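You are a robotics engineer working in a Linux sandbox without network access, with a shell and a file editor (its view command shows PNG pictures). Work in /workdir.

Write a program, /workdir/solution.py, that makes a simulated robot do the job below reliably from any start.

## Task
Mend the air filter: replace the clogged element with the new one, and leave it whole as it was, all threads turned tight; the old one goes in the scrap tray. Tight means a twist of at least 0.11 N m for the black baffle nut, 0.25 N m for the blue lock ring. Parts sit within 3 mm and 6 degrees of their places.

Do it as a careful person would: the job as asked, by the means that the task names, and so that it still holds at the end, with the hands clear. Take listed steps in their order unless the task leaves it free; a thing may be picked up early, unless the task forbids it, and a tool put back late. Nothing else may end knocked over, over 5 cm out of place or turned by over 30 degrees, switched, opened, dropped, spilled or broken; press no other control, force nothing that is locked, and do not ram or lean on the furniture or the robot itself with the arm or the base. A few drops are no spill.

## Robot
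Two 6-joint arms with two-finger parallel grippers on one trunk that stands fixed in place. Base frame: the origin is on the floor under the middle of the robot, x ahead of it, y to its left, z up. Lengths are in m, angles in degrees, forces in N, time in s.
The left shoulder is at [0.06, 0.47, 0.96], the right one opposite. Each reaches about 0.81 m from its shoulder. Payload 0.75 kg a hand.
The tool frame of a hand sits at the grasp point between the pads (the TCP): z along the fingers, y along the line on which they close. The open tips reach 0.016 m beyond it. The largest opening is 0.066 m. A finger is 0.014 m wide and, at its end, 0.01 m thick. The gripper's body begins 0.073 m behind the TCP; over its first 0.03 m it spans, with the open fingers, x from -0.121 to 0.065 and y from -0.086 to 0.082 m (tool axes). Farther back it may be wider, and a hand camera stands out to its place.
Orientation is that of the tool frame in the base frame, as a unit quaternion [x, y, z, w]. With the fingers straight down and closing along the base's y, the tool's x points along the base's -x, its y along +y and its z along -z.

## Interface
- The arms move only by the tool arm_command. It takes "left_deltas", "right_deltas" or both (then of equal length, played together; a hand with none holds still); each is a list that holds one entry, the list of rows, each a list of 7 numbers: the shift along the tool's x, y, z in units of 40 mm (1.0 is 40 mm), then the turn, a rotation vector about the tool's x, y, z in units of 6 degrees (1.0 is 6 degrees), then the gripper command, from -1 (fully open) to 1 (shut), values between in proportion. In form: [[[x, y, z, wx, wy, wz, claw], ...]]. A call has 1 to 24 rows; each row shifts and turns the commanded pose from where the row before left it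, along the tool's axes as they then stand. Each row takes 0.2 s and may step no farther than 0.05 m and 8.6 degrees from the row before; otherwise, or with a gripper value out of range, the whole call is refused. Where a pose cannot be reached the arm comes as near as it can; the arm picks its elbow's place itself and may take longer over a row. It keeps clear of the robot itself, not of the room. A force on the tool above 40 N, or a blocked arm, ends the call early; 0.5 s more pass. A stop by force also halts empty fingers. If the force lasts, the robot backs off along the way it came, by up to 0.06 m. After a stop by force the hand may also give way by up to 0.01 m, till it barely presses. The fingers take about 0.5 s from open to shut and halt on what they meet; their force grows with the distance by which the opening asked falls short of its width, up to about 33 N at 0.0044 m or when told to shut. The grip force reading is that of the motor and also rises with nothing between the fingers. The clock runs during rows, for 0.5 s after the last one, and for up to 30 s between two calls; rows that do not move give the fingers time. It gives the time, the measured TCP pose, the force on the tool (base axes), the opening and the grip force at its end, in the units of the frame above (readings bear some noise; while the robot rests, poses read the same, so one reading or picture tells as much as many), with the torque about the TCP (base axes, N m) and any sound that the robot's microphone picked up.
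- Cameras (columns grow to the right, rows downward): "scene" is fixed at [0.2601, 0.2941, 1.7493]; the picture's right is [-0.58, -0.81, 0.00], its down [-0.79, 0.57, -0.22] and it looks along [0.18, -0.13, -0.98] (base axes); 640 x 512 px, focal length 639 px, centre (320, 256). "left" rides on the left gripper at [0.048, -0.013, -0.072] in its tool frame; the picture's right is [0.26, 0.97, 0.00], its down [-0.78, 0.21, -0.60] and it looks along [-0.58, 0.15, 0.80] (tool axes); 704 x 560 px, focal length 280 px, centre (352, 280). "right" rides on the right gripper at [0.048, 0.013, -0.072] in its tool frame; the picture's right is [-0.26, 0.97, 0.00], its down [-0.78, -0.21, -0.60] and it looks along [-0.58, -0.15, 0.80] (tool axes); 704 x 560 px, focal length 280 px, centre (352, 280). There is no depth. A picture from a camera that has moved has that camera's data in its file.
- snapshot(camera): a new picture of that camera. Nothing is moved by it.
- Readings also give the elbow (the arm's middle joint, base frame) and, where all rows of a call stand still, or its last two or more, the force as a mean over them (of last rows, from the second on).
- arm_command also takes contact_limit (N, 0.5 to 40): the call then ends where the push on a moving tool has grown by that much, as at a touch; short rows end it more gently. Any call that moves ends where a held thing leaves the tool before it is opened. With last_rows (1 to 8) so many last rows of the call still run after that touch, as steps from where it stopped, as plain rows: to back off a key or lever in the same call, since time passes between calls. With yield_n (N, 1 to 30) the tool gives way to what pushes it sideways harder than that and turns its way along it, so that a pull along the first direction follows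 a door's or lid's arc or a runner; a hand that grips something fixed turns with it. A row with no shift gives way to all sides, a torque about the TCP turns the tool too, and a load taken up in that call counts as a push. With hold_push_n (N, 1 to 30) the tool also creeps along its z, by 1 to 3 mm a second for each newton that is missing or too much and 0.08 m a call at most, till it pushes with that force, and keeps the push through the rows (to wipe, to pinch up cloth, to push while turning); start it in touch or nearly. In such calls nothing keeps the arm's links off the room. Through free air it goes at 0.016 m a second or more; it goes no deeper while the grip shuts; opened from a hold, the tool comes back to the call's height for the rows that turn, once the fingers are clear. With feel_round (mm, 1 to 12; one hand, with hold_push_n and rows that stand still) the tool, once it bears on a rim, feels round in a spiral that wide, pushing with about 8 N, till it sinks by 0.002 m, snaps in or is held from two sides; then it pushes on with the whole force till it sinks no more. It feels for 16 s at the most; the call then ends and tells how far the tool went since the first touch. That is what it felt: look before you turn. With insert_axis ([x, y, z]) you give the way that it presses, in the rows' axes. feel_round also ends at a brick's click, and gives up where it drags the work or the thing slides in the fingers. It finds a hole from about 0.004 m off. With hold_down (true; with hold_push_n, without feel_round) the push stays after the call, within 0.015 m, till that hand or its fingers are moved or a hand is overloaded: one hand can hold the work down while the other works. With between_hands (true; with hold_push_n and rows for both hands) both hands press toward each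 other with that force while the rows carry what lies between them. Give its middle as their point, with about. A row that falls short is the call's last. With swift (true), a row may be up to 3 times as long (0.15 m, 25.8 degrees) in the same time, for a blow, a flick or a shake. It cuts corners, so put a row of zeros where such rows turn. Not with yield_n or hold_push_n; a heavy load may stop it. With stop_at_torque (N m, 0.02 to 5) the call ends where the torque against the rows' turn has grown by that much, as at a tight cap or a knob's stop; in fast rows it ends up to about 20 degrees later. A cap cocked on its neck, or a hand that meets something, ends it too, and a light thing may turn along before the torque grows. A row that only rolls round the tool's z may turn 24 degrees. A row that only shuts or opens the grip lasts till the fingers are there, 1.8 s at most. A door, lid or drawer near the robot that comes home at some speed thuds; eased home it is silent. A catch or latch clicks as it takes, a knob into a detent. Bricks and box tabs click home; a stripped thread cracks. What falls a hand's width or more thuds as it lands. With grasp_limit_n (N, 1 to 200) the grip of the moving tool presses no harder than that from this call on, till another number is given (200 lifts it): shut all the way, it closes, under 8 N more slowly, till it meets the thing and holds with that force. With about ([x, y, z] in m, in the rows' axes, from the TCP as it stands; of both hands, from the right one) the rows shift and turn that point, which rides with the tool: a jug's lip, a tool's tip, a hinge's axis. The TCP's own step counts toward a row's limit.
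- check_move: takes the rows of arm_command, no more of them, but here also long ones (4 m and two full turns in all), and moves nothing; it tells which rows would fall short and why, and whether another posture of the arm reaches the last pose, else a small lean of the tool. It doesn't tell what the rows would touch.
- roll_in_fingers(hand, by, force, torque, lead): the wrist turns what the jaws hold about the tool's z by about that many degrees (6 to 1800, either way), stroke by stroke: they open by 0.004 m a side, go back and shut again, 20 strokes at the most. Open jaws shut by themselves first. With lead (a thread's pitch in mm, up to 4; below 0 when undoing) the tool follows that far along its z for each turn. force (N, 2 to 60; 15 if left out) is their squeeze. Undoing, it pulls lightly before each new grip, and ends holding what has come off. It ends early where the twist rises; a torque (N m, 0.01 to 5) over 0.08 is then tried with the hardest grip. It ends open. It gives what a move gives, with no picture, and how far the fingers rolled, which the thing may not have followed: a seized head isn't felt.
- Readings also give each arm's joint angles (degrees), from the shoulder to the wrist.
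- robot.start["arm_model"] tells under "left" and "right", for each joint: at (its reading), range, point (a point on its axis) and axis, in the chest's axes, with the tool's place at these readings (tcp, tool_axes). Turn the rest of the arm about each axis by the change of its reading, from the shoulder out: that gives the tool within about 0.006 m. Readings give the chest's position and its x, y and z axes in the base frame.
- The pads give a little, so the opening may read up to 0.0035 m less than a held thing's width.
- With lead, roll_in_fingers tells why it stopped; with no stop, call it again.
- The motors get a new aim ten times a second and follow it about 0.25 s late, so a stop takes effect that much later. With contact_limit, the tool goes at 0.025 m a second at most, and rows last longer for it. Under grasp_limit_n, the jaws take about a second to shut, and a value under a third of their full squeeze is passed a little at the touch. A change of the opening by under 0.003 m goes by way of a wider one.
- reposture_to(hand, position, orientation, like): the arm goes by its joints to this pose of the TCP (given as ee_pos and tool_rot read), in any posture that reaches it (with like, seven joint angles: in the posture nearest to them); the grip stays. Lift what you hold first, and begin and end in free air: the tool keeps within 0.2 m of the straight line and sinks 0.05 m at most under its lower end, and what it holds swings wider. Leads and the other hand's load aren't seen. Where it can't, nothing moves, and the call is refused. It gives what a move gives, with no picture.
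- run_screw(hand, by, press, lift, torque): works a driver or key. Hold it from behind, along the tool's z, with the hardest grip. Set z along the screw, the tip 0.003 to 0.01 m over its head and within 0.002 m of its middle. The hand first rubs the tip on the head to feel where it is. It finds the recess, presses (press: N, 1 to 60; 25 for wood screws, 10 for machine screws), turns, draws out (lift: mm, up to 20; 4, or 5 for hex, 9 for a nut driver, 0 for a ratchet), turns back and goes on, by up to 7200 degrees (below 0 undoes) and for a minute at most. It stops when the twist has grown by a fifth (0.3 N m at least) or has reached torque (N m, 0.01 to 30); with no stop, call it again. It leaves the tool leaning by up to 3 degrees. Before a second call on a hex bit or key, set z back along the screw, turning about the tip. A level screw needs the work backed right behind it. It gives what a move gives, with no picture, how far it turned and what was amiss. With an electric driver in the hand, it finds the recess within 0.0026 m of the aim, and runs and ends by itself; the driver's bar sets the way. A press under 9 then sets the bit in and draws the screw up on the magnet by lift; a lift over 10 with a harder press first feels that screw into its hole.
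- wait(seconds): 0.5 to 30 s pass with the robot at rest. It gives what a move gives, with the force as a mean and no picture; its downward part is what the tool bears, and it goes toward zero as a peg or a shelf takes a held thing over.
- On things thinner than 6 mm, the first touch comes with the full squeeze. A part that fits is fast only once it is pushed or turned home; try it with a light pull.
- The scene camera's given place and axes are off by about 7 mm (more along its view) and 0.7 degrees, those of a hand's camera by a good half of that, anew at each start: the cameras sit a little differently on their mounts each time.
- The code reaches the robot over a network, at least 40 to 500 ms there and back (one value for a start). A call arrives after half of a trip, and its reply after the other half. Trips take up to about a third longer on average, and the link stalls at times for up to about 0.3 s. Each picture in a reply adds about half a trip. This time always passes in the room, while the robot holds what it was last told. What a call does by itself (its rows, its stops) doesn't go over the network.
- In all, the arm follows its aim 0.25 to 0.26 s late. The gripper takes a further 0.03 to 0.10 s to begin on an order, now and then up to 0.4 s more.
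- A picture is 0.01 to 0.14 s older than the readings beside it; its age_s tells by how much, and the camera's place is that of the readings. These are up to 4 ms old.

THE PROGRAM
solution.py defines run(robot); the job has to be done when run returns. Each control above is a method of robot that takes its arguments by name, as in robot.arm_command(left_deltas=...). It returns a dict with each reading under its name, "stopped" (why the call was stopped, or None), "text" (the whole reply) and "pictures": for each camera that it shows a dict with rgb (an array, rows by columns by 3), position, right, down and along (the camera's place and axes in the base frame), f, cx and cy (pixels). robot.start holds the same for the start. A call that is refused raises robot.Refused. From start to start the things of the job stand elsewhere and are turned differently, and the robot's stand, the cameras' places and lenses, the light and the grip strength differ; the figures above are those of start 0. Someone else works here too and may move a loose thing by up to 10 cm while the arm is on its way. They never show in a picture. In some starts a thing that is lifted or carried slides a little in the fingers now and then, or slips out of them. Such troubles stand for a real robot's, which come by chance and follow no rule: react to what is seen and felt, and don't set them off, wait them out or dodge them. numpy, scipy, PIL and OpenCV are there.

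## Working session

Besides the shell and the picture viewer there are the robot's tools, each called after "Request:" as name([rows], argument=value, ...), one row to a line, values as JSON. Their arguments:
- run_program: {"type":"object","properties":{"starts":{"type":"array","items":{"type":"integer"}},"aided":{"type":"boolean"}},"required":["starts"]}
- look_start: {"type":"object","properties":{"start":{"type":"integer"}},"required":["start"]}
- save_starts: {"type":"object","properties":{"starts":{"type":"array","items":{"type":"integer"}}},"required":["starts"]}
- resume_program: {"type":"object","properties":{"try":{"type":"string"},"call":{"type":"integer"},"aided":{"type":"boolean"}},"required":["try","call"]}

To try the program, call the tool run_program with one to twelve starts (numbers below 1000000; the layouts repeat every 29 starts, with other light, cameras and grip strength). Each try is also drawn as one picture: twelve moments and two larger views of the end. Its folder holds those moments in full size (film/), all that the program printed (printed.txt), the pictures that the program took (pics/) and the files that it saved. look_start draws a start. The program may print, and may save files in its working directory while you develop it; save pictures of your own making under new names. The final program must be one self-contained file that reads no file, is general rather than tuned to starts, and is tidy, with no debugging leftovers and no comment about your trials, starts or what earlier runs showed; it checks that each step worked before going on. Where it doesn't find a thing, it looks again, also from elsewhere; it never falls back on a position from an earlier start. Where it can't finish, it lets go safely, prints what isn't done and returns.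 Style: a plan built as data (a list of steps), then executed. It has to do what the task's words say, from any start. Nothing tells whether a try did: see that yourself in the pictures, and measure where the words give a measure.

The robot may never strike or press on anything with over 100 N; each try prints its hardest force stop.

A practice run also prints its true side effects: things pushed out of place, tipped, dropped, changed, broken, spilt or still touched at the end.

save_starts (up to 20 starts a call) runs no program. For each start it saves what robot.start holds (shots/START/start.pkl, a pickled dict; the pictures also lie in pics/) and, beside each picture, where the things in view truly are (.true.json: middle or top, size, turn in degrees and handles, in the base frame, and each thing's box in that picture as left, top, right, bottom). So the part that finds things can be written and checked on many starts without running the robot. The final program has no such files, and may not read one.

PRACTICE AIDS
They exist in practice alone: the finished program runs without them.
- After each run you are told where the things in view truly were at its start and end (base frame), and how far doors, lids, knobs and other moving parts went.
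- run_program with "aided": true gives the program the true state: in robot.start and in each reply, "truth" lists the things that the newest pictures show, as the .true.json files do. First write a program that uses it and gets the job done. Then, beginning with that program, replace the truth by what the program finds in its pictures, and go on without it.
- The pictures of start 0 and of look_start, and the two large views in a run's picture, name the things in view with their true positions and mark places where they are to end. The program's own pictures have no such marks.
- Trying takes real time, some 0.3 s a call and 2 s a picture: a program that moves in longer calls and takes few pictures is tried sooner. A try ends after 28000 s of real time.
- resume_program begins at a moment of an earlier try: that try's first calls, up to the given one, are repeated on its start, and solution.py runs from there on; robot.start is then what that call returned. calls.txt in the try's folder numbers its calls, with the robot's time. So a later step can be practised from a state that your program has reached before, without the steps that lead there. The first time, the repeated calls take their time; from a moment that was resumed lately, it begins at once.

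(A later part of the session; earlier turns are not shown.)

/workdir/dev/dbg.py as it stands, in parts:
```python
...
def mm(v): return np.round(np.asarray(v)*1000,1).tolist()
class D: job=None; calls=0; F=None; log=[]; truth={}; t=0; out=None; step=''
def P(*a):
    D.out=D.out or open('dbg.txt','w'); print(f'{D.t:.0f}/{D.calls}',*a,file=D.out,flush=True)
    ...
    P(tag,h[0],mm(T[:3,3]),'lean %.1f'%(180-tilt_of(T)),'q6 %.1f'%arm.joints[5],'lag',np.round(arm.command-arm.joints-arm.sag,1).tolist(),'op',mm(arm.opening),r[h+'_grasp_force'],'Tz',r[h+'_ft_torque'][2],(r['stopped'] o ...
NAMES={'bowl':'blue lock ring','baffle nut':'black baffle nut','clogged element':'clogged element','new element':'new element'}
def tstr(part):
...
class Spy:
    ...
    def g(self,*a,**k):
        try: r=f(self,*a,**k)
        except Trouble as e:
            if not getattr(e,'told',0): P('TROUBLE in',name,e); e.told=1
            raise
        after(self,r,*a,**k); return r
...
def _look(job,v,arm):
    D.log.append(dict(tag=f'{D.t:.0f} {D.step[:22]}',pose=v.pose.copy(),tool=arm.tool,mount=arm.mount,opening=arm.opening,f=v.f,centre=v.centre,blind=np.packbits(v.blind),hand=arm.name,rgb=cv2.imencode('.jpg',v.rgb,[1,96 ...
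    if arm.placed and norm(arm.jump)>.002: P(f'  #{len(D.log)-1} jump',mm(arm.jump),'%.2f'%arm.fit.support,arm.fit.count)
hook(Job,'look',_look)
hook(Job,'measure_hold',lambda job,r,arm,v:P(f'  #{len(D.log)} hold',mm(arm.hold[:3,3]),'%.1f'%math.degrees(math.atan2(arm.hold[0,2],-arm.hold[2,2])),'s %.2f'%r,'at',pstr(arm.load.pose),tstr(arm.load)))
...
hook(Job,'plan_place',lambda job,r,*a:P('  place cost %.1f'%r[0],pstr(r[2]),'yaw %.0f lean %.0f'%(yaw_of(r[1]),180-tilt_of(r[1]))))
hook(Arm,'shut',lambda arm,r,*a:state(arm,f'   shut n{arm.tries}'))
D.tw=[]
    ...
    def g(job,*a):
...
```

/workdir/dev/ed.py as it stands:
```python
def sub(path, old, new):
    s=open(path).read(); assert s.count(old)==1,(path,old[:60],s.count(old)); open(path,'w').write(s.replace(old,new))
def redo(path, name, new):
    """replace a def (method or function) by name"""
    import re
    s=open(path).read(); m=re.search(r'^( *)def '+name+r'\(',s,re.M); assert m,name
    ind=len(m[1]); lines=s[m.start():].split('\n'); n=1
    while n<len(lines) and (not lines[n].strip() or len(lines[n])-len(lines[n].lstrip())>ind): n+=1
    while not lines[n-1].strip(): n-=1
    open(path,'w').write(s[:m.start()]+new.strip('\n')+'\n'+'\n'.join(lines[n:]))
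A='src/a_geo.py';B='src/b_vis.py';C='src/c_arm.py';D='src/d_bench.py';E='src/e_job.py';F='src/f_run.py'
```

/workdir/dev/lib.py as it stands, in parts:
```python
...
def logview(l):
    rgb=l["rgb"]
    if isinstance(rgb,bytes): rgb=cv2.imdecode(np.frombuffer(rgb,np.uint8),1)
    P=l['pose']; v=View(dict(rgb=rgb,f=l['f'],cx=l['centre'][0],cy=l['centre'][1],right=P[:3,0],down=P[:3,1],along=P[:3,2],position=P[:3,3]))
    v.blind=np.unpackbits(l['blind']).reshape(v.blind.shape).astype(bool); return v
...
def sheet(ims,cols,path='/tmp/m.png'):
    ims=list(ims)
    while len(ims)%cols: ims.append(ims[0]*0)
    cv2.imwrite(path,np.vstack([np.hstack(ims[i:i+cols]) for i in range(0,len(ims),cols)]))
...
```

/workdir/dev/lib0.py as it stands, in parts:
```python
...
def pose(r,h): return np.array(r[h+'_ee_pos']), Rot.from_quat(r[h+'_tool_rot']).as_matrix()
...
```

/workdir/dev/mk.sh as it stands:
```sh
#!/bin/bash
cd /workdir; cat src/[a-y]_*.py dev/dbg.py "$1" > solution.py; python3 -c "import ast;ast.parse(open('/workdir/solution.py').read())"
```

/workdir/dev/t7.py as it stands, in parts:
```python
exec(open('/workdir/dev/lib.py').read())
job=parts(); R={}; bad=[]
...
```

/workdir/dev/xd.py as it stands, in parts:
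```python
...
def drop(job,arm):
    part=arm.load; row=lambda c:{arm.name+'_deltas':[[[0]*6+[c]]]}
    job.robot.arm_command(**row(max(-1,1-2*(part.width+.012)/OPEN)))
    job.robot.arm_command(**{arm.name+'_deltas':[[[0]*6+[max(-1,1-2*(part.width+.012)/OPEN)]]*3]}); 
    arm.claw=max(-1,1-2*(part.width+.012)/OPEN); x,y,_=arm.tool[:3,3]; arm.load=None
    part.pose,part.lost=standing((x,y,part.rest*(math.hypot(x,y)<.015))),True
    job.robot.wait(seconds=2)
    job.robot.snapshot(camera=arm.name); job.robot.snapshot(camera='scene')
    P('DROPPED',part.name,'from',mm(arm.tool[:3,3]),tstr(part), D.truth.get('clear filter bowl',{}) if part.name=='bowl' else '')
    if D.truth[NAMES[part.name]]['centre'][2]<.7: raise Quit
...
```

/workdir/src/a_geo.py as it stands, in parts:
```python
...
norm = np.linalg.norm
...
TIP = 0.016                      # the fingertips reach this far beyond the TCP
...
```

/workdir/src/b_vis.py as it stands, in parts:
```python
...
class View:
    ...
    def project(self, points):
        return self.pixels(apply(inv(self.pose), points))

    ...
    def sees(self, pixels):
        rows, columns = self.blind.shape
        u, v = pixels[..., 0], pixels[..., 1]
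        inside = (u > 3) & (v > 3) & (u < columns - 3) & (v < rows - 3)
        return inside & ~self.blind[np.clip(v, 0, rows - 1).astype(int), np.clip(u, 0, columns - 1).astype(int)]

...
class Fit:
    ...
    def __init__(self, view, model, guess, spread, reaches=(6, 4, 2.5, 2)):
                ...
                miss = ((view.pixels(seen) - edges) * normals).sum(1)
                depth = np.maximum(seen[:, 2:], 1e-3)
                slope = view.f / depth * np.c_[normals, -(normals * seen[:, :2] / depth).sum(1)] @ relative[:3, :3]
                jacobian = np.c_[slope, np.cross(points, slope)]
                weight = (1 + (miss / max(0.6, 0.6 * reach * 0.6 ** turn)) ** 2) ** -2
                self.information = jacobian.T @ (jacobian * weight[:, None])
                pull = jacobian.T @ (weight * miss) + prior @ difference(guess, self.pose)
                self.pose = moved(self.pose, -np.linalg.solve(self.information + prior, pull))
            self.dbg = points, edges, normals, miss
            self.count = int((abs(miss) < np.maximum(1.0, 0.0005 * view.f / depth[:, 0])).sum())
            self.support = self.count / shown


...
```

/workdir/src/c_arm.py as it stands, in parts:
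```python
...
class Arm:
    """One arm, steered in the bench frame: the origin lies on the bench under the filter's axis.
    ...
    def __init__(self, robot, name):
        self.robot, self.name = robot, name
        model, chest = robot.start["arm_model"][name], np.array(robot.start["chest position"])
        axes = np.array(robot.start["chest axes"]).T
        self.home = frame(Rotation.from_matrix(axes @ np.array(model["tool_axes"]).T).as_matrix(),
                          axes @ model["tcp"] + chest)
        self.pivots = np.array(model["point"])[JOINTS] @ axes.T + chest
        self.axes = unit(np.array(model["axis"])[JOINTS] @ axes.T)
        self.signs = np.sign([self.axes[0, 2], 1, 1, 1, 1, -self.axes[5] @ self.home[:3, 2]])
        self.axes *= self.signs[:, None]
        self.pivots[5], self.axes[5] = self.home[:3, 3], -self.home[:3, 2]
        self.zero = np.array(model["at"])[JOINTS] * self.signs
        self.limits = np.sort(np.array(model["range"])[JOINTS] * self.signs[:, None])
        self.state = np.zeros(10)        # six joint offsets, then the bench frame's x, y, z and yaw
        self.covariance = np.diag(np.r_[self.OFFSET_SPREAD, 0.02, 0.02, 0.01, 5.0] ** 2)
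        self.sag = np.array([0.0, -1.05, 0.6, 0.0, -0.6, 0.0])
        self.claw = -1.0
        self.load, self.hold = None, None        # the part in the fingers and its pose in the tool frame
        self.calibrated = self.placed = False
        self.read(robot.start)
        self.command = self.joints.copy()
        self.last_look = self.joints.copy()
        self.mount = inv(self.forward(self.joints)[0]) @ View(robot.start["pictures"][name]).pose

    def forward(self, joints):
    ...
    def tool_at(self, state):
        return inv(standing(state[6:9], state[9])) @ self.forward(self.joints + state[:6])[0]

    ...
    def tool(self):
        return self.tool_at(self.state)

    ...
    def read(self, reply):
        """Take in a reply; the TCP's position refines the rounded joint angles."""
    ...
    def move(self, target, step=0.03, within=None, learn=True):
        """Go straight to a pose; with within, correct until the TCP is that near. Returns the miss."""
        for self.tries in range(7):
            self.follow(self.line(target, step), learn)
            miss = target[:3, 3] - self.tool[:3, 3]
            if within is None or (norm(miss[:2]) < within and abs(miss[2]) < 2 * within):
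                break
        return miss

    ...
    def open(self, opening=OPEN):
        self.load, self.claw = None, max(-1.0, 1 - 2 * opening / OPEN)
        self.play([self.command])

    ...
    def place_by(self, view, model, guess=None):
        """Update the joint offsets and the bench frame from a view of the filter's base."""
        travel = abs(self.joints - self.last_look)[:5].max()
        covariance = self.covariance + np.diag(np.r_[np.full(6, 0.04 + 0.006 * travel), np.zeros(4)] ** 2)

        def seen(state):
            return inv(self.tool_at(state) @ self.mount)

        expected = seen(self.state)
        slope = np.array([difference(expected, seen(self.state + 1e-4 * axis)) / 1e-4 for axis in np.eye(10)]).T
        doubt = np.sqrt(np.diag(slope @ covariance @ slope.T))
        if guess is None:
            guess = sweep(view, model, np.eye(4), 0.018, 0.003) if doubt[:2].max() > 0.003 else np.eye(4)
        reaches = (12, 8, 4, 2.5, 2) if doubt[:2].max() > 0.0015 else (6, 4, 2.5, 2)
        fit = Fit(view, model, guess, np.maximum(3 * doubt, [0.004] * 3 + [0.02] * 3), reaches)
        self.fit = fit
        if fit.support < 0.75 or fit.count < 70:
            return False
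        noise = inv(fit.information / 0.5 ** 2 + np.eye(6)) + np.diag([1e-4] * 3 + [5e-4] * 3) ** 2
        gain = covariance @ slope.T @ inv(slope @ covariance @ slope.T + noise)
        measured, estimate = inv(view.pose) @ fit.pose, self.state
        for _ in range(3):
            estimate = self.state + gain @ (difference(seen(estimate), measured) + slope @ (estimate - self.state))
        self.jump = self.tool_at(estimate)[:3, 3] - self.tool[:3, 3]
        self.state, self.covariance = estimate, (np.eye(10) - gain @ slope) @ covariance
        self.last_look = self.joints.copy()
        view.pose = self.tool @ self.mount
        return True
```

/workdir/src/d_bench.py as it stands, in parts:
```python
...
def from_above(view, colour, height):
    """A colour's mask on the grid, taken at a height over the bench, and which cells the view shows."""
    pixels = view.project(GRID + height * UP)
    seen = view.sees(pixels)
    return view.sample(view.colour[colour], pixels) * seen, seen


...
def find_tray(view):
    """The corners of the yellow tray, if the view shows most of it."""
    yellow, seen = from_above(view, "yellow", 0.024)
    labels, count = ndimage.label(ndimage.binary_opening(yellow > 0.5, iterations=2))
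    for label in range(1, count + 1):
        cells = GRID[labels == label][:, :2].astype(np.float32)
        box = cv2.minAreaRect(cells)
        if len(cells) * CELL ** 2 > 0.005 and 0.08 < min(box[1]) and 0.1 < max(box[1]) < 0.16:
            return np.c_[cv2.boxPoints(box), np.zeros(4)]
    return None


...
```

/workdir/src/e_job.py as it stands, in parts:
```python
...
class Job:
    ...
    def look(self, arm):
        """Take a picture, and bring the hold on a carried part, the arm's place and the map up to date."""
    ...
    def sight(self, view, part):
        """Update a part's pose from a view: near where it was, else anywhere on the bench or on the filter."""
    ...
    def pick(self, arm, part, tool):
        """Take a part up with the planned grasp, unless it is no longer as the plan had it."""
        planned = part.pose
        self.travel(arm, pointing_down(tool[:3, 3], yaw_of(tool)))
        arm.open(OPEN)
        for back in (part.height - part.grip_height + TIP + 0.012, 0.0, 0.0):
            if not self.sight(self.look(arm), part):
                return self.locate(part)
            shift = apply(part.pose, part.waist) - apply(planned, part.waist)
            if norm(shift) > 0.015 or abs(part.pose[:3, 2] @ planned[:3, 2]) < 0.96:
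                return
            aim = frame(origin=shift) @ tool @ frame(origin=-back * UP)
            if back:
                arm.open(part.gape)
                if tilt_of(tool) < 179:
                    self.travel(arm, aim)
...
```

```bash
cd /workdir; cat > dev/t8.py <<'EOF'
exec(open('/workdir/dev/lib.py').read())
ims=[]
for r in sys.argv[1:]:
    L=pickle.load(open(f'runs/{r}/log.pkl','rb')); got=[]
    for i,l in enumerate(L):
        t=l['truth'].get('clear filter bowl'); rg=l['truth'].get('blue lock ring')
        if not t or not rg or t['tilt']<60 or l['load']: continue
        p=np.array([*(np.array(t['centre'][:2])-l['F']),.02]); v=logview(l); c=v.project(p)
        if v.sees(c) : got.append((norm(p-v.pose[:3,3])+.0004*norm(c-v.centre),i,c,t,rg))
    got.sort(key=lambda g:g[0])
    for d,i,c,t,rg in (got[:1]+got[len(got)//4:len(got)//4+1] if got else []):
        v=logview(L[i]); s=75; k=3; x0,y0=(c-s).astype(int)
        im=cv2.warpAffine(v.rgb[:,:,::-1],np.array([[k,0,-x0*k],[0,k,-y0*k]],float),(2*s*k,2*s*k),flags=cv2.INTER_CUBIC)
        cv2.putText(im,f"{r[4:]} #{i} b{t['tilt']} r{rg['tilt']}",(4,16),0,.55,(0,0,255),1); ims.append(im)
        print(r,i,t['centre'],t['tilt'],rg['centre'],rg['tilt'])
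sheet(ims,4)
EOF
python3 dev/t8.py 025_start14 025_start2 025_start3 025_start1 025_start12 025_start123
```

```text
025_start14 23 [0.548, 0.18, 0.768] 131 [0.559, 0.179, 0.751] 175
025_start14 91 [0.548, 0.18, 0.768] 131 [0.559, 0.179, 0.751] 175
025_start2 18 [0.694, 0.294, 0.762] 103 [0.704, 0.321, 0.77] 101
025_start2 87 [0.695, 0.293, 0.762] 103 [0.705, 0.321, 0.77] 101
025_start3 22 [0.547, 0.218, 0.766] 119 [0.548, 0.221, 0.766] 135
025_start3 18 [0.547, 0.218, 0.766] 119 [0.548, 0.221, 0.766] 135
025_start1 70 [0.29, 0.069, 0.765] 116 [0.291, 0.069, 0.767] 132
025_start1 60 [0.29, 0.069, 0.765] 116 [0.291, 0.069, 0.767] 132
025_start12 32 [0.486, 0.1, 0.762] 104 [0.461, 0.106, 0.769] 116
025_start12 35 [0.486, 0.1, 0.762] 104 [0.461, 0.106, 0.769] 116
025_start123 26 [0.519, 0.171, 0.762] 105 [0.539, 0.19, 0.769] 93
025_start123 24 [0.519, 0.171, 0.762] 105 [0.539, 0.19, 0.769] 93
```

View /tmp/m.png

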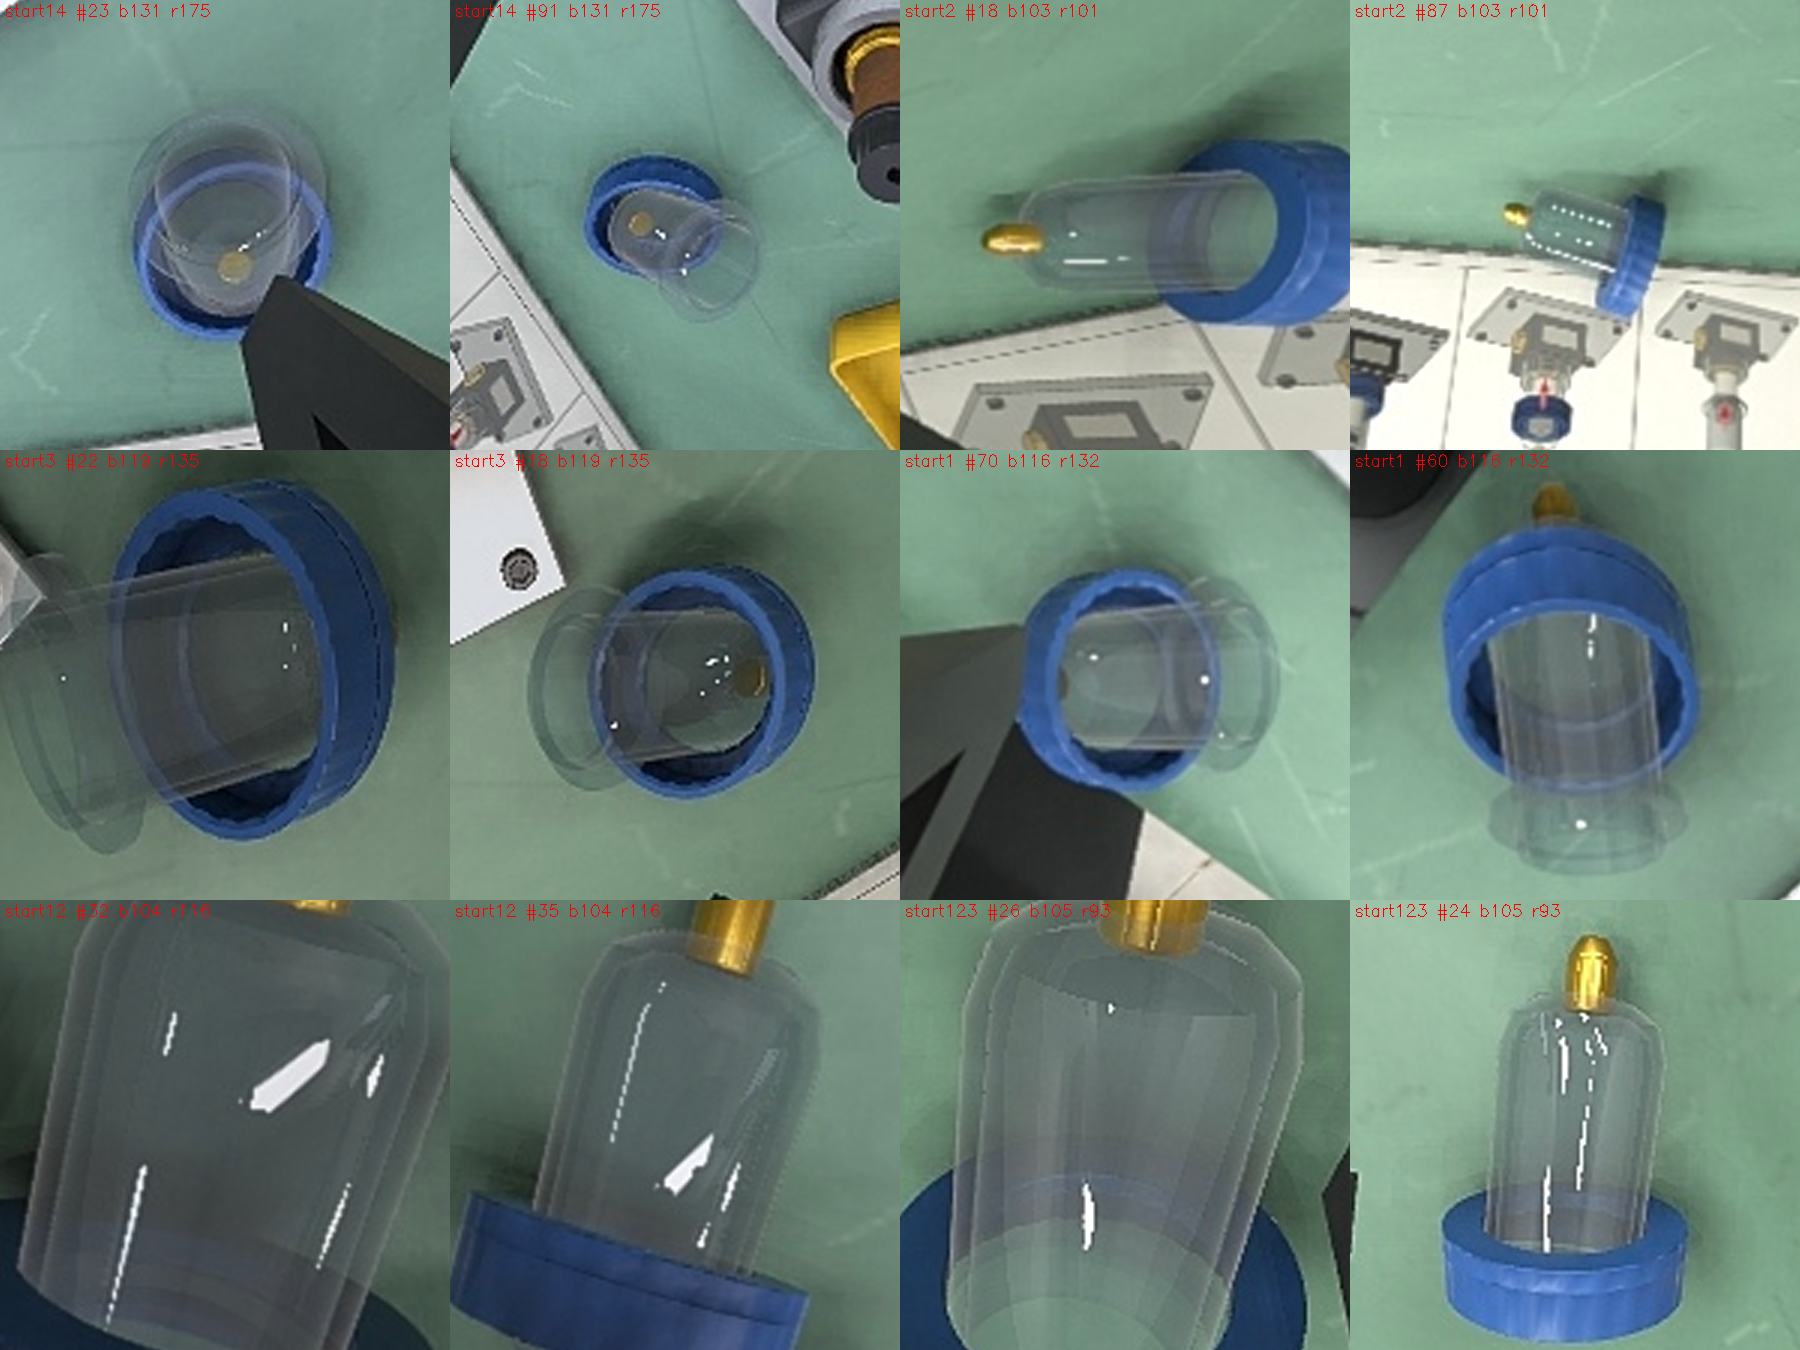

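```bash
cd /workdir; awk '/^185\/112 DROPPED/{f=1} f' runs/025_start12/dbg.txt | grep -v jump | cut -c1-190 | head -40; echo; awk '/^156\/86 DROPPED/{f=1} f' runs/025_start123/dbg.txt | grep -v jump | cut -c1-190 | head -70
```

```text
185/112 DROPPED bowl from [55.5, 22.9, 186.1]  TRUE [146.0, 26.0] foot -11 tilt 116 yaw -133.0 {'name': 'clear filter bowl', 'centre': [0.486, 0.1, 0.762], 'size': [0.049, 0.048, 0.079], 'ya
189/117   #24 sight bowl False [55.5, 22.9, 0.0] tilt 0.0  TRUE [146.0, 26.0] foot -11 tilt 116 yaw -133.0
192/119   #25 sight bowl True [139.6, 27.7, 31.2] tilt 107.1  TRUE [146.0, 26.0] foot -11 tilt 116 yaw -133.0
192/119  recovered
199/122   #26 sight bowl True [138.3, 27.8, 34.2] tilt 115.4  TRUE [146.0, 26.0] foot -11 tilt 116 yaw -133.0
203/125   #27 sight bowl True [137.2, 28.0, 31.8] tilt 114.9  TRUE [146.0, 26.0] foot -11 tilt 116 yaw -133.0
207/127   #28 sight bowl False [137.2, 28.0, 31.8] tilt 114.9  TRUE [146.0, 26.0] foot -11 tilt 116 yaw -133.0
217/130   #29 sight bowl True [140.9, 27.6, 31.2] tilt 115.4  TRUE [146.0, 26.0] foot -11 tilt 116 yaw -133.0
217/130  pick bowl left False [178.0, 18.5, 29.1] yaw 167 lean 0
223/133   #30 sight bowl True [137.4, 27.9, 31.9] tilt 116.7  TRUE [146.0, 26.0] foot -11 tilt 116 yaw -133.0
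227/136   #31 sight bowl True [136.1, 28.0, 32.2] tilt 117.5  TRUE [146.0, 26.0] foot -11 tilt 116 yaw -133.0
237/142   #32 sight bowl False [136.1, 28.0, 32.2] tilt 117.5  TRUE [146.0, 26.0] foot -11 tilt 116 yaw -133.0
248/145   #33 sight bowl True [141.5, 27.1, 32.0] tilt 121.8  TRUE [146.0, 26.0] foot -11 tilt 116 yaw -133.0
248/145  pick bowl left False [177.3, 19.5, 23.5] yaw 167 lean 0
254/148   #34 sight bowl True [135.5, 27.9, 27.1] tilt 116.9  TRUE [146.0, 26.0] foot -11 tilt 116 yaw -133.0
257/151   #35 sight bowl True [135.3, 27.7, 30.5] tilt 116.7  TRUE [146.0, 26.0] foot -11 tilt 116 yaw -133.0
264/155   #36 sight bowl False [135.3, 27.7, 30.5] tilt 116.7  TRUE [146.0, 26.0] foot -11 tilt 116 yaw -133.0
274/158   #37 sight bowl True [141.2, 27.6, 31.0] tilt 116.2  TRUE [146.0, 26.0] foot -11 tilt 116 yaw -133.0
274/158  pick bowl left False [176.0, 20.5, 20.2] yaw 169 lean 0
280/161   #38 sight bowl True [136.1, 27.9, 28.5] tilt 116.9  TRUE [146.0, 26.0] foot -11 tilt 116 yaw -133.0
286/164   #39 sight bowl True [136.2, 28.2, 32.2] tilt 117.4  TRUE [146.0, 26.0] foot -11 tilt 116 yaw -133.0
291/167   #40 sight bowl False [136.2, 28.2, 32.2] tilt 117.4  TRUE [146.0, 26.0] foot -11 tilt 116 yaw -133.0
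301/170   #41 sight bowl True [141.1, 27.6, 31.1] tilt 115.7  TRUE [146.0, 26.0] foot -11 tilt 116 yaw -133.0
301/170  pick bowl left False [177.3, 19.1, 22.8] yaw 167 lean 0
308/173   #42 sight bowl True [137.3, 27.6, 31.8] tilt 116.4  TRUE [146.0, 26.0] foot -11 tilt 116 yaw -133.0
311/176   #43 sight bowl True [136.2, 28.0, 32.6] tilt 117.8  TRUE [146.0, 26.0] foot -11 tilt 116 yaw -133.0
319/180   #44 sight bowl False [136.2, 28.0, 32.6] tilt 117.8  TRUE [146.0, 26.0] foot -11 tilt 116 yaw -133.0
319/180 QUIT
319/180 STEP 3 end real 436
319/180 {'new element': ([0.407, 0.06, 0.755], 0), 'black baffle nut': ([0.315, 0.08, 0.836], 0), 'blue lock ring': ([0.461, 0.106, 0.769], 116), 'clogged element': ([0.315, 0.08, 0.814], 0)
319/180 END real 436

156/86 DROPPED bowl from [36.2, -0.3, 183.2]  TRUE [174.0, 60.0] foot -12 tilt 93 yaw -47.0 {'name': 'clear filter bowl', 'centre': [0.519, 0.171, 0.762], 'size': [0.049, 0.048, 0.079], 'yaw
159/91   #18 sight bowl False [36.2, -0.3, 0.0] tilt 0.0  TRUE [174.0, 60.0] foot -12 tilt 93 yaw -47.0
163/93   #19 sight bowl True [189.0, 62.2, 28.9] tilt 97.8  TRUE [174.0, 60.0] foot -12 tilt 93 yaw -47.0
163/93  recovered
168/96   #20 sight bowl False [189.0, 62.2, 28.9] tilt 97.8  TRUE [174.0, 60.0] foot -12 tilt 93 yaw -47.0
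172/98   #21 sight bowl True [179.6, 61.9, 31.4] tilt 91.5  TRUE [174.0, 60.0] foot -12 tilt 93 yaw -47.0
172/98  pick bowl left False [152.0, 37.1, 32.4] yaw 34 lean 28
178/101   #22 sight bowl False [179.6, 61.9, 31.4] tilt 91.5  TRUE [174.0, 60.0] foot -12 tilt 93 yaw -47.0
182/103   #23 sight bowl True [176.4, 60.4, 33.7] tilt 89.4  TRUE [174.0, 60.0] foot -12 tilt 93 yaw -47.0
182/103  pick bowl left False [142.7, 36.1, 39.4] yaw 35 lean 28
187/106   #24 sight bowl True [180.9, 67.8, 27.6] tilt 92.8  TRUE [174.0, 60.0] foot -12 tilt 93 yaw -47.0
193/110   #25 sight bowl True [181.4, 67.5, 28.7] tilt 92.2  TRUE [174.0, 60.0] foot -12 tilt 93 yaw -47.0
198/113   #26 sight bowl True [181.8, 66.4, 29.4] tilt 92.1  TRUE [174.0, 60.0] foot -12 tilt 93 yaw -47.0
200/114    shut n1 l [152.0, 36.0, 37.2] lean 15.0 q6 78.3 lag [-0.0, 0.0, 0.0, 0.0, 0.1, -0.2] op 36.3 19.1 Tz -0.04 
202/116   #27 hold [-41.3, 0.0, 19.6] 80.6 s 0.86 at [187.9, 61.8, 54.3] tilt 95.3  TRUE [178.0, 56.0] foot 13 tilt 97 yaw -58.0
202/116  pick bowl left True [140.3, 36.3, 43.9] yaw 34 lean 15
202/116   place cost -15.5 [130.0, 3.4, 14.0] tilt 28.6 yaw 60 lean 52
211/119   #28 hold [-41.2, 0.1, 17.4] 81.5 s 0.86 at [131.2, 6.0, 144.4] tilt 29.8  TRUE [131.0, 4.0] foot 118 tilt 38 yaw 9.0
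214/121   #29 hold [-41.2, 0.1, 17.3] 81.7 s 0.85 at [130.1, 3.5, 34.6] tilt 29.0  TRUE [129.0, 2.0] foot 8 tilt 37 yaw 10.0
221/124   press aim [123.8, -5.6, 57.4] l [126.0, -6.7, 53.3] lean 53.3 q6 57.2 lag [-0.0, 0.3, 0.4, -0.2, -0.2, -0.5] op 36.2 19.1 Tz 0.15 
226/128   #30 sight bowl True [130.8, 1.1, 11.6] tilt 26.4  TRUE [128.0, -2.0] foot -5 tilt 23 yaw 15.0
238/133   #31 sight bowl True [130.5, 1.1, 13.5] tilt 27.3  TRUE [128.0, -2.0] foot -5 tilt 23 yaw 15.0
243/137   #32 sight bowl False [130.5, 1.1, 13.5] tilt 27.3  TRUE [128.0, -2.0] foot -5 tilt 23 yaw 15.0
250/140   #33 sight bowl False [130.5, 1.1, 13.5] tilt 27.3  TRUE [128.0, -2.0] foot -5 tilt 23 yaw 15.0
256/142   #34 sight bowl False [130.5, 1.1, 13.5] tilt 27.3  TRUE [128.0, -2.0] foot -5 tilt 23 yaw 15.0
260/144   #35 sight bowl True [129.6, 0.2, 14.6] tilt 26.2  TRUE [128.0, -2.0] foot -5 tilt 23 yaw 15.0
260/144  pick bowl left False [118.7, -17.7, 56.3] yaw -123 lean 28
265/147   #36 sight bowl True [130.7, 0.8, 13.1] tilt 26.3  TRUE [128.0, -2.0] foot -5 tilt 23 yaw 15.0
270/151   #37 sight bowl True [130.7, 0.7, 12.0] tilt 26.1  TRUE [128.0, -2.0] foot -5 tilt 23 yaw 15.0
278/156   #38 sight bowl True [131.0, 1.1, 10.4] tilt 26.5  TRUE [128.0, -2.0] foot -5 tilt 23 yaw 15.0
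280/157    shut n3 l [118.5, -15.6, 57.2] lean 14.8 q6 -76.5 lag [-0.0, -0.1, 0.2, -0.1, -0.1, -0.1] op 36.5 17.4 Tz -0.01 
283/159   #39 hold [11.3, 0.3, 54.8] -19.6 s 0.87 at [131.8, 6.2, 34.8] tilt 34.5  TRUE [129.0, 2.0] foot 11 tilt 36 yaw 11.0
283/159  pick bowl left True [118.0, -16.9, 60.0] yaw -124 lean 15
283/159   place cost -22.9 [128.0, 0.0, 0.0] tilt 0.0 yaw -30 lean 20
292/162   #40 hold [11.2, 0.2, 54.6] -19.4 s 0.89 at [129.1, -2.3, 142.6] tilt 0.6  TRUE [128.0, -3.0] foot 141 tilt 1 yaw 111.0
295/164   #41 hold [11.3, 0.2, 54.8] -19.8 s 0.88 at [131.8, 0.4, 24.3] tilt 0.2  TRUE [130.0, 0.0] foot 23 tilt 1 yaw 111.0
303/167   press aim [120.9, 3.7, 55.3] l [124.1, 3.2, 52.4] lean 20.6 q6 11.8 lag [-0.1, 0.6, 0.2, 0.2, -0.0, -0.1] op 36.7 19.6 Tz 0.03 
307/171   #42 sight bowl True [129.5, 0.9, 0.2] tilt 1.2  TRUE [128.0, 0.0] foot 0 tilt 0 yaw 111.0
313/175   #43 sight bowl True [128.1, 0.1, 2.6] tilt 0.8  TRUE [128.0, 0.0] foot 0 tilt 0 yaw 111.0
316/178   #44 sight bowl True [128.3, -0.1, 2.0] tilt 0.8  TRUE [128.0, 0.0] foot 0 tilt 0 yaw 111.0
321/181   #45 sight bowl True [129.1, -0.6, 1.6] tilt 0.8  TRUE [128.0, 0.0] foot 0 tilt 0 yaw 111.0
326/184    shut n1 l [129.2, 0.2, 51.4] lean 0.1 q6 -9.4 lag [-0.0, -0.0, 0.0, 0.0, 0.1, 0.1] op 36.2 19.3 Tz 0.02 
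328/186   #46 hold [-0.4, -1.0, 53.0] 0.4 s 0.83 at [127.8, 0.2, 25.4] tilt 0.8  TRUE [127.0, 1.0] foot 24 tilt 0 yaw 111.0
328/186  pick bowl left True [128.6, 1.2, 50.2] yaw -45 lean 0
328/186 FETCHED  TRUE [127.0, 1.0] foot 24 tilt 0 yaw 111.0 [-0.4, -1.0, 53.0] slant 0.4
339/193 DROPPED bowl from [13.6, 1.5, 186.3]  TRUE [150.0, 23.0] foot -10 tilt 90 yaw 99.0 {'name': 'clear filter bowl', 'centre': [0.545, 0.159, 0.76], 'size': [0.049, 0.048, 0.079], 'yaw':
343/198   #47 sight bowl False [13.6, 1.5, 54.2] tilt 0.0  TRUE [150.0, 23.0] foot -10 tilt 90 yaw 99.0
345/200   #48 sight bowl False [13.6, 1.5, 54.2] tilt 0.0  TRUE [150.0, 23.0] foot -10 tilt 90 yaw 99.0
351/202   #49 sight bowl False [13.6, 1.5, 54.2] tilt 0.0  TRUE [150.0, 23.0] foot -10 tilt 90 yaw 99.0
355/204   #50 sight bowl True [159.9, 25.4, 27.9] tilt 89.9  TRUE [150.0, 23.0] foot -10 tilt 90 yaw 99.0
355/204  recovered
360/207   #51 sight bowl True [142.2, 22.0, 27.0] tilt 90.7  TRUE [150.0, 23.0] foot -10 tilt 90 yaw 99.0
360/207  pick bowl left False [117.1, 18.9, 37.6] yaw 9 lean 15
368/211   #52 sight bowl False [142.2, 22.0, 27.0] tilt 90.7  TRUE [150.0, 23.0] foot -10 tilt 90 yaw 99.0
373/213   #53 sight bowl True [143.9, 22.3, 27.4] tilt 89.9  TRUE [150.0, 23.0] foot -10 tilt 90 yaw 99.0
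373/213  pick bowl left False [183.0, 28.2, 36.4] yaw -171 lean 0
379/216   #54 sight bowl False [143.9, 22.3, 27.4] tilt 89.9  TRUE [150.0, 23.0] foot -10 tilt 90 yaw 99.0
379/216 QUIT
379/216 STEP 3 end real 523
379/216 {'new element': ([0.416, -0.126, 0.755], 0), 'black baffle nut': ([0.365, 0.13, 0.836], 0), 'blue lock ring': ([0.515, 0.153, 0.768], 90), 'clogged element': ([0.365, 0.13, 0.814], 0
379/216 END real 523
```

```bash
cd /workdir; grep -B2 -A3 "out of reach" runs/016_start15/dbg.txt runs/022_start12/dbg.txt | cut -c1-260 | head -30; cat runs/024_start122/printed.txt | head; grep -h "stopped" runs/024_start12*/calls.txt | head -3; head -5 runs/024_start120/calls.txt
```

```text
runs/016_start15/dbg.txt-747/407 cmd -23.1 q6 -166.1 lag 142.97 T [-0.04, -0.42, 0.45] op 17.4 20.4 yaw 19.0
runs/016_start15/dbg.txt-750/409 cmd -29.1 q6 -173.3 lag 144.17 T [-0.34, -0.31, 0.17] op 15.0 27.4 yaw 18.0
runs/016_start15/dbg.txt:751/410    text: left hand out of reach, approached as far as the arm can: row 1 (row 1: joint 6 at its end (1 is at the shoulder); short by 0.001 m and 5.0 degrees)
runs/016_start15/dbg.txt-751/410    text: stops so far: 1, the hardest at 44 N
runs/016_start15/dbg.txt-751/410 END real 213
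--
runs/022_start12/dbg.txt-903/380  pick new element left False [-123.1, 104.4, 19.7] yaw 140 lean 38
runs/022_start12/dbg.txt-913/384   #104 sight new element True [-141.4, 118.2, 15.1] tilt 91.1  TRUE [-130.0, 110.0] foot -1 tilt 90 yaw -128.0
runs/022_start12/dbg.txt:917/386    text: left hand out of reach, approached as far as the arm can: row 5 (row 5: the arm would meet the robot's body; short by 0.008 m and 0.0 degrees)
runs/022_start12/dbg.txt-917/387   #105 sight new element True [-141.0, 118.3, 15.6] tilt 89.3  TRUE [-130.0, 110.0] foot -1 tilt 90 yaw -128.0
runs/022_start12/dbg.txt:921/388    text: left hand out of reach, approached as far as the arm can: row 9 (row 9: the arm would meet the robot's body; short by 0.007 m and 0.0 degrees)
runs/022_start12/dbg.txt:924/389    text: left hand out of reach, approached as far as the arm can: row 12 (row 12: the arm would meet the robot's body; short by 0.009 m and 0.0 degrees)
runs/022_start12/dbg.txt:927/390    text: left hand out of reach, approached as far as the arm can: row 12 (row 12: the arm would meet the robot's body; short by 0.008 m and 0.0 degrees)
runs/022_start12/dbg.txt:930/391    text: left hand out of reach, approached as far as the arm can: row 12 (row 12: the arm would meet the robot's body; short by 0.009 m and 0.0 degrees)
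runs/022_start12/dbg.txt:933/392    text: left hand out of reach, approached as far as the arm can: row 12 (row 12: the arm would meet the robot's body; short by 0.008 m and 0.0 degrees)
runs/022_start12/dbg.txt:936/393    text: left hand out of reach, approached as far as the arm can: row 12 (row 12: the arm would meet the robot's body; short by 0.009 m and 1.0 degrees)
runs/022_start12/dbg.txt:939/394    text: left hand out of reach, approached as far as the arm can: row 12 (row 12: the arm would meet the robot's body; short by 0.007 m and 1.0 degrees)
runs/022_start12/dbg.txt-939/395   #106 sight new element True [-140.3, 118.0, 16.2] tilt 89.3  TRUE [-130.0, 110.0] foot -1 tilt 90 yaw -128.0
runs/022_start12/dbg.txt:943/396    text: left hand out of reach, approached as far as the arm can: row 12 (row 12: the arm would meet the robot's body; short by 0.009 m and 1.0 degrees)
runs/022_start12/dbg.txt:946/397    text: left hand out of reach, approached as far as the arm can: row 12 (row 12: the arm would meet the robot's body; short by 0.007 m and 1.0 degrees)
runs/022_start12/dbg.txt:949/398    text: left hand out of reach, approached as far as the arm can: row 12 (row 12: the arm would meet the robot's body; short by 0.01 m and 1.0 degrees)
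runs/022_start12/dbg.txt:952/399    text: left hand out of reach, approached as far as the arm can: row 12 (row 12: the arm would meet the robot's body; short by 0.007 m and 1.0 degrees)
runs/022_start12/dbg.txt:955/400    text: left hand out of reach, approached as far as the arm can: row 13 (row 13: the arm would meet the robot's body; short by 0.008 m and 1.0 degrees)
runs/022_start12/dbg.txt:958/401    text: left hand out of reach, approached as far as the arm can: row 13 (row 13: the arm would meet the robot's body; short by 0.009 m and 1.0 degrees)
runs/022_start12/dbg.txt:961/402    text: left hand out of reach, approached as far as the arm can: row 13 (row 13: the arm would meet the robot's body; short by 0.009 m and 1.0 degrees)
runs/022_start12/dbg.txt-963/403 TROUBLE in shut the fingers shut to 0.0000 m instead of 0.0236 m
runs/022_start12/dbg.txt-963/403 {'new element': ([0.185, 0.19, 0.753], 90), 'black baffle nut': ([0.315, 0.08, 0.836], 0), 'blue lock ring': ([0.315, 0.08, 0.797], 0), 'clogged element': ([0.315, 0.08, 0.814], 0)}
runs/022_start12/dbg.txt-963/403 END real 1051
Trying to put the new element on the filter: the left hand cannot reach [-0.08 -0.13  0.03].
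The filter is mended and the clogged element is in the scrap tray.
1 7.0 s arm_command
2 9.9 s arm_command
3 10.0 s snapshot
4 10.3 s snapshot
5 11.3 s snapshot
```

```bash
cd /workdir; cp -r src /tmp/src_025; python3 - <<'EOF'
exec(open('dev/ed.py').read())
sub(B,"            self.dbg = points, edges, normals, miss\n","")
sub(C,"        self.fit = fit\n","")
sub(C,"        self.jump = self.tool_at(estimate)[:3, 3] - self.tool[:3, 3]\n","")
sub(C,"for self.tries in range(7):","for _ in range(7):")
sub(C,'''                self.command = self.joints.copy()
            if self.load and''','''                self.command = self.joints.copy()
            elif "out of reach" in reply["text"]:
                self.command = self.joints + self.sag
            if self.load and''')
sub(D,'yellow, seen = from_above(view, "yellow", 0.024)','yellow, _ = from_above(view, "yellow", 0.024)')
sub(E,'''        for back in (part.height - part.grip_height + TIP + 0.012, 0.0, 0.0):
            if not self.sight(self.look(arm), part):
''','''        hover = part.height - part.grip_height + TIP + 0.012
        for back, must_see in ((hover, True), (0.0, True), (0.0, False)):
            if not self.sight(self.look(arm), part) and must_see:
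''')
G='dev/dbg.py'
sub(G,"""    if arm.placed and norm(arm.jump)>.002: P(f'  #{len(D.log)-1} jump',mm(arm.jump),'%.2f'%arm.fit.support,arm.fit.count)
""","""    if not arm.placed and 'ring' not in D.step and 'nut' not in D.step: pass
_place=Arm.place_by
def place_by(arm,*a):
    was=arm.tool[:3,3]; r=_place(arm,*a); jump=arm.tool[:3,3]-was
    if norm(jump)>.002: P(f'  #{len(D.log)} jump',mm(jump))
    return r
Arm.place_by=place_by
""")
sub(G,"f'   shut n{arm.tries}'","'   shut'")
EOF
dev/mk.sh dev/x0.py
```

```text
(no output)
```

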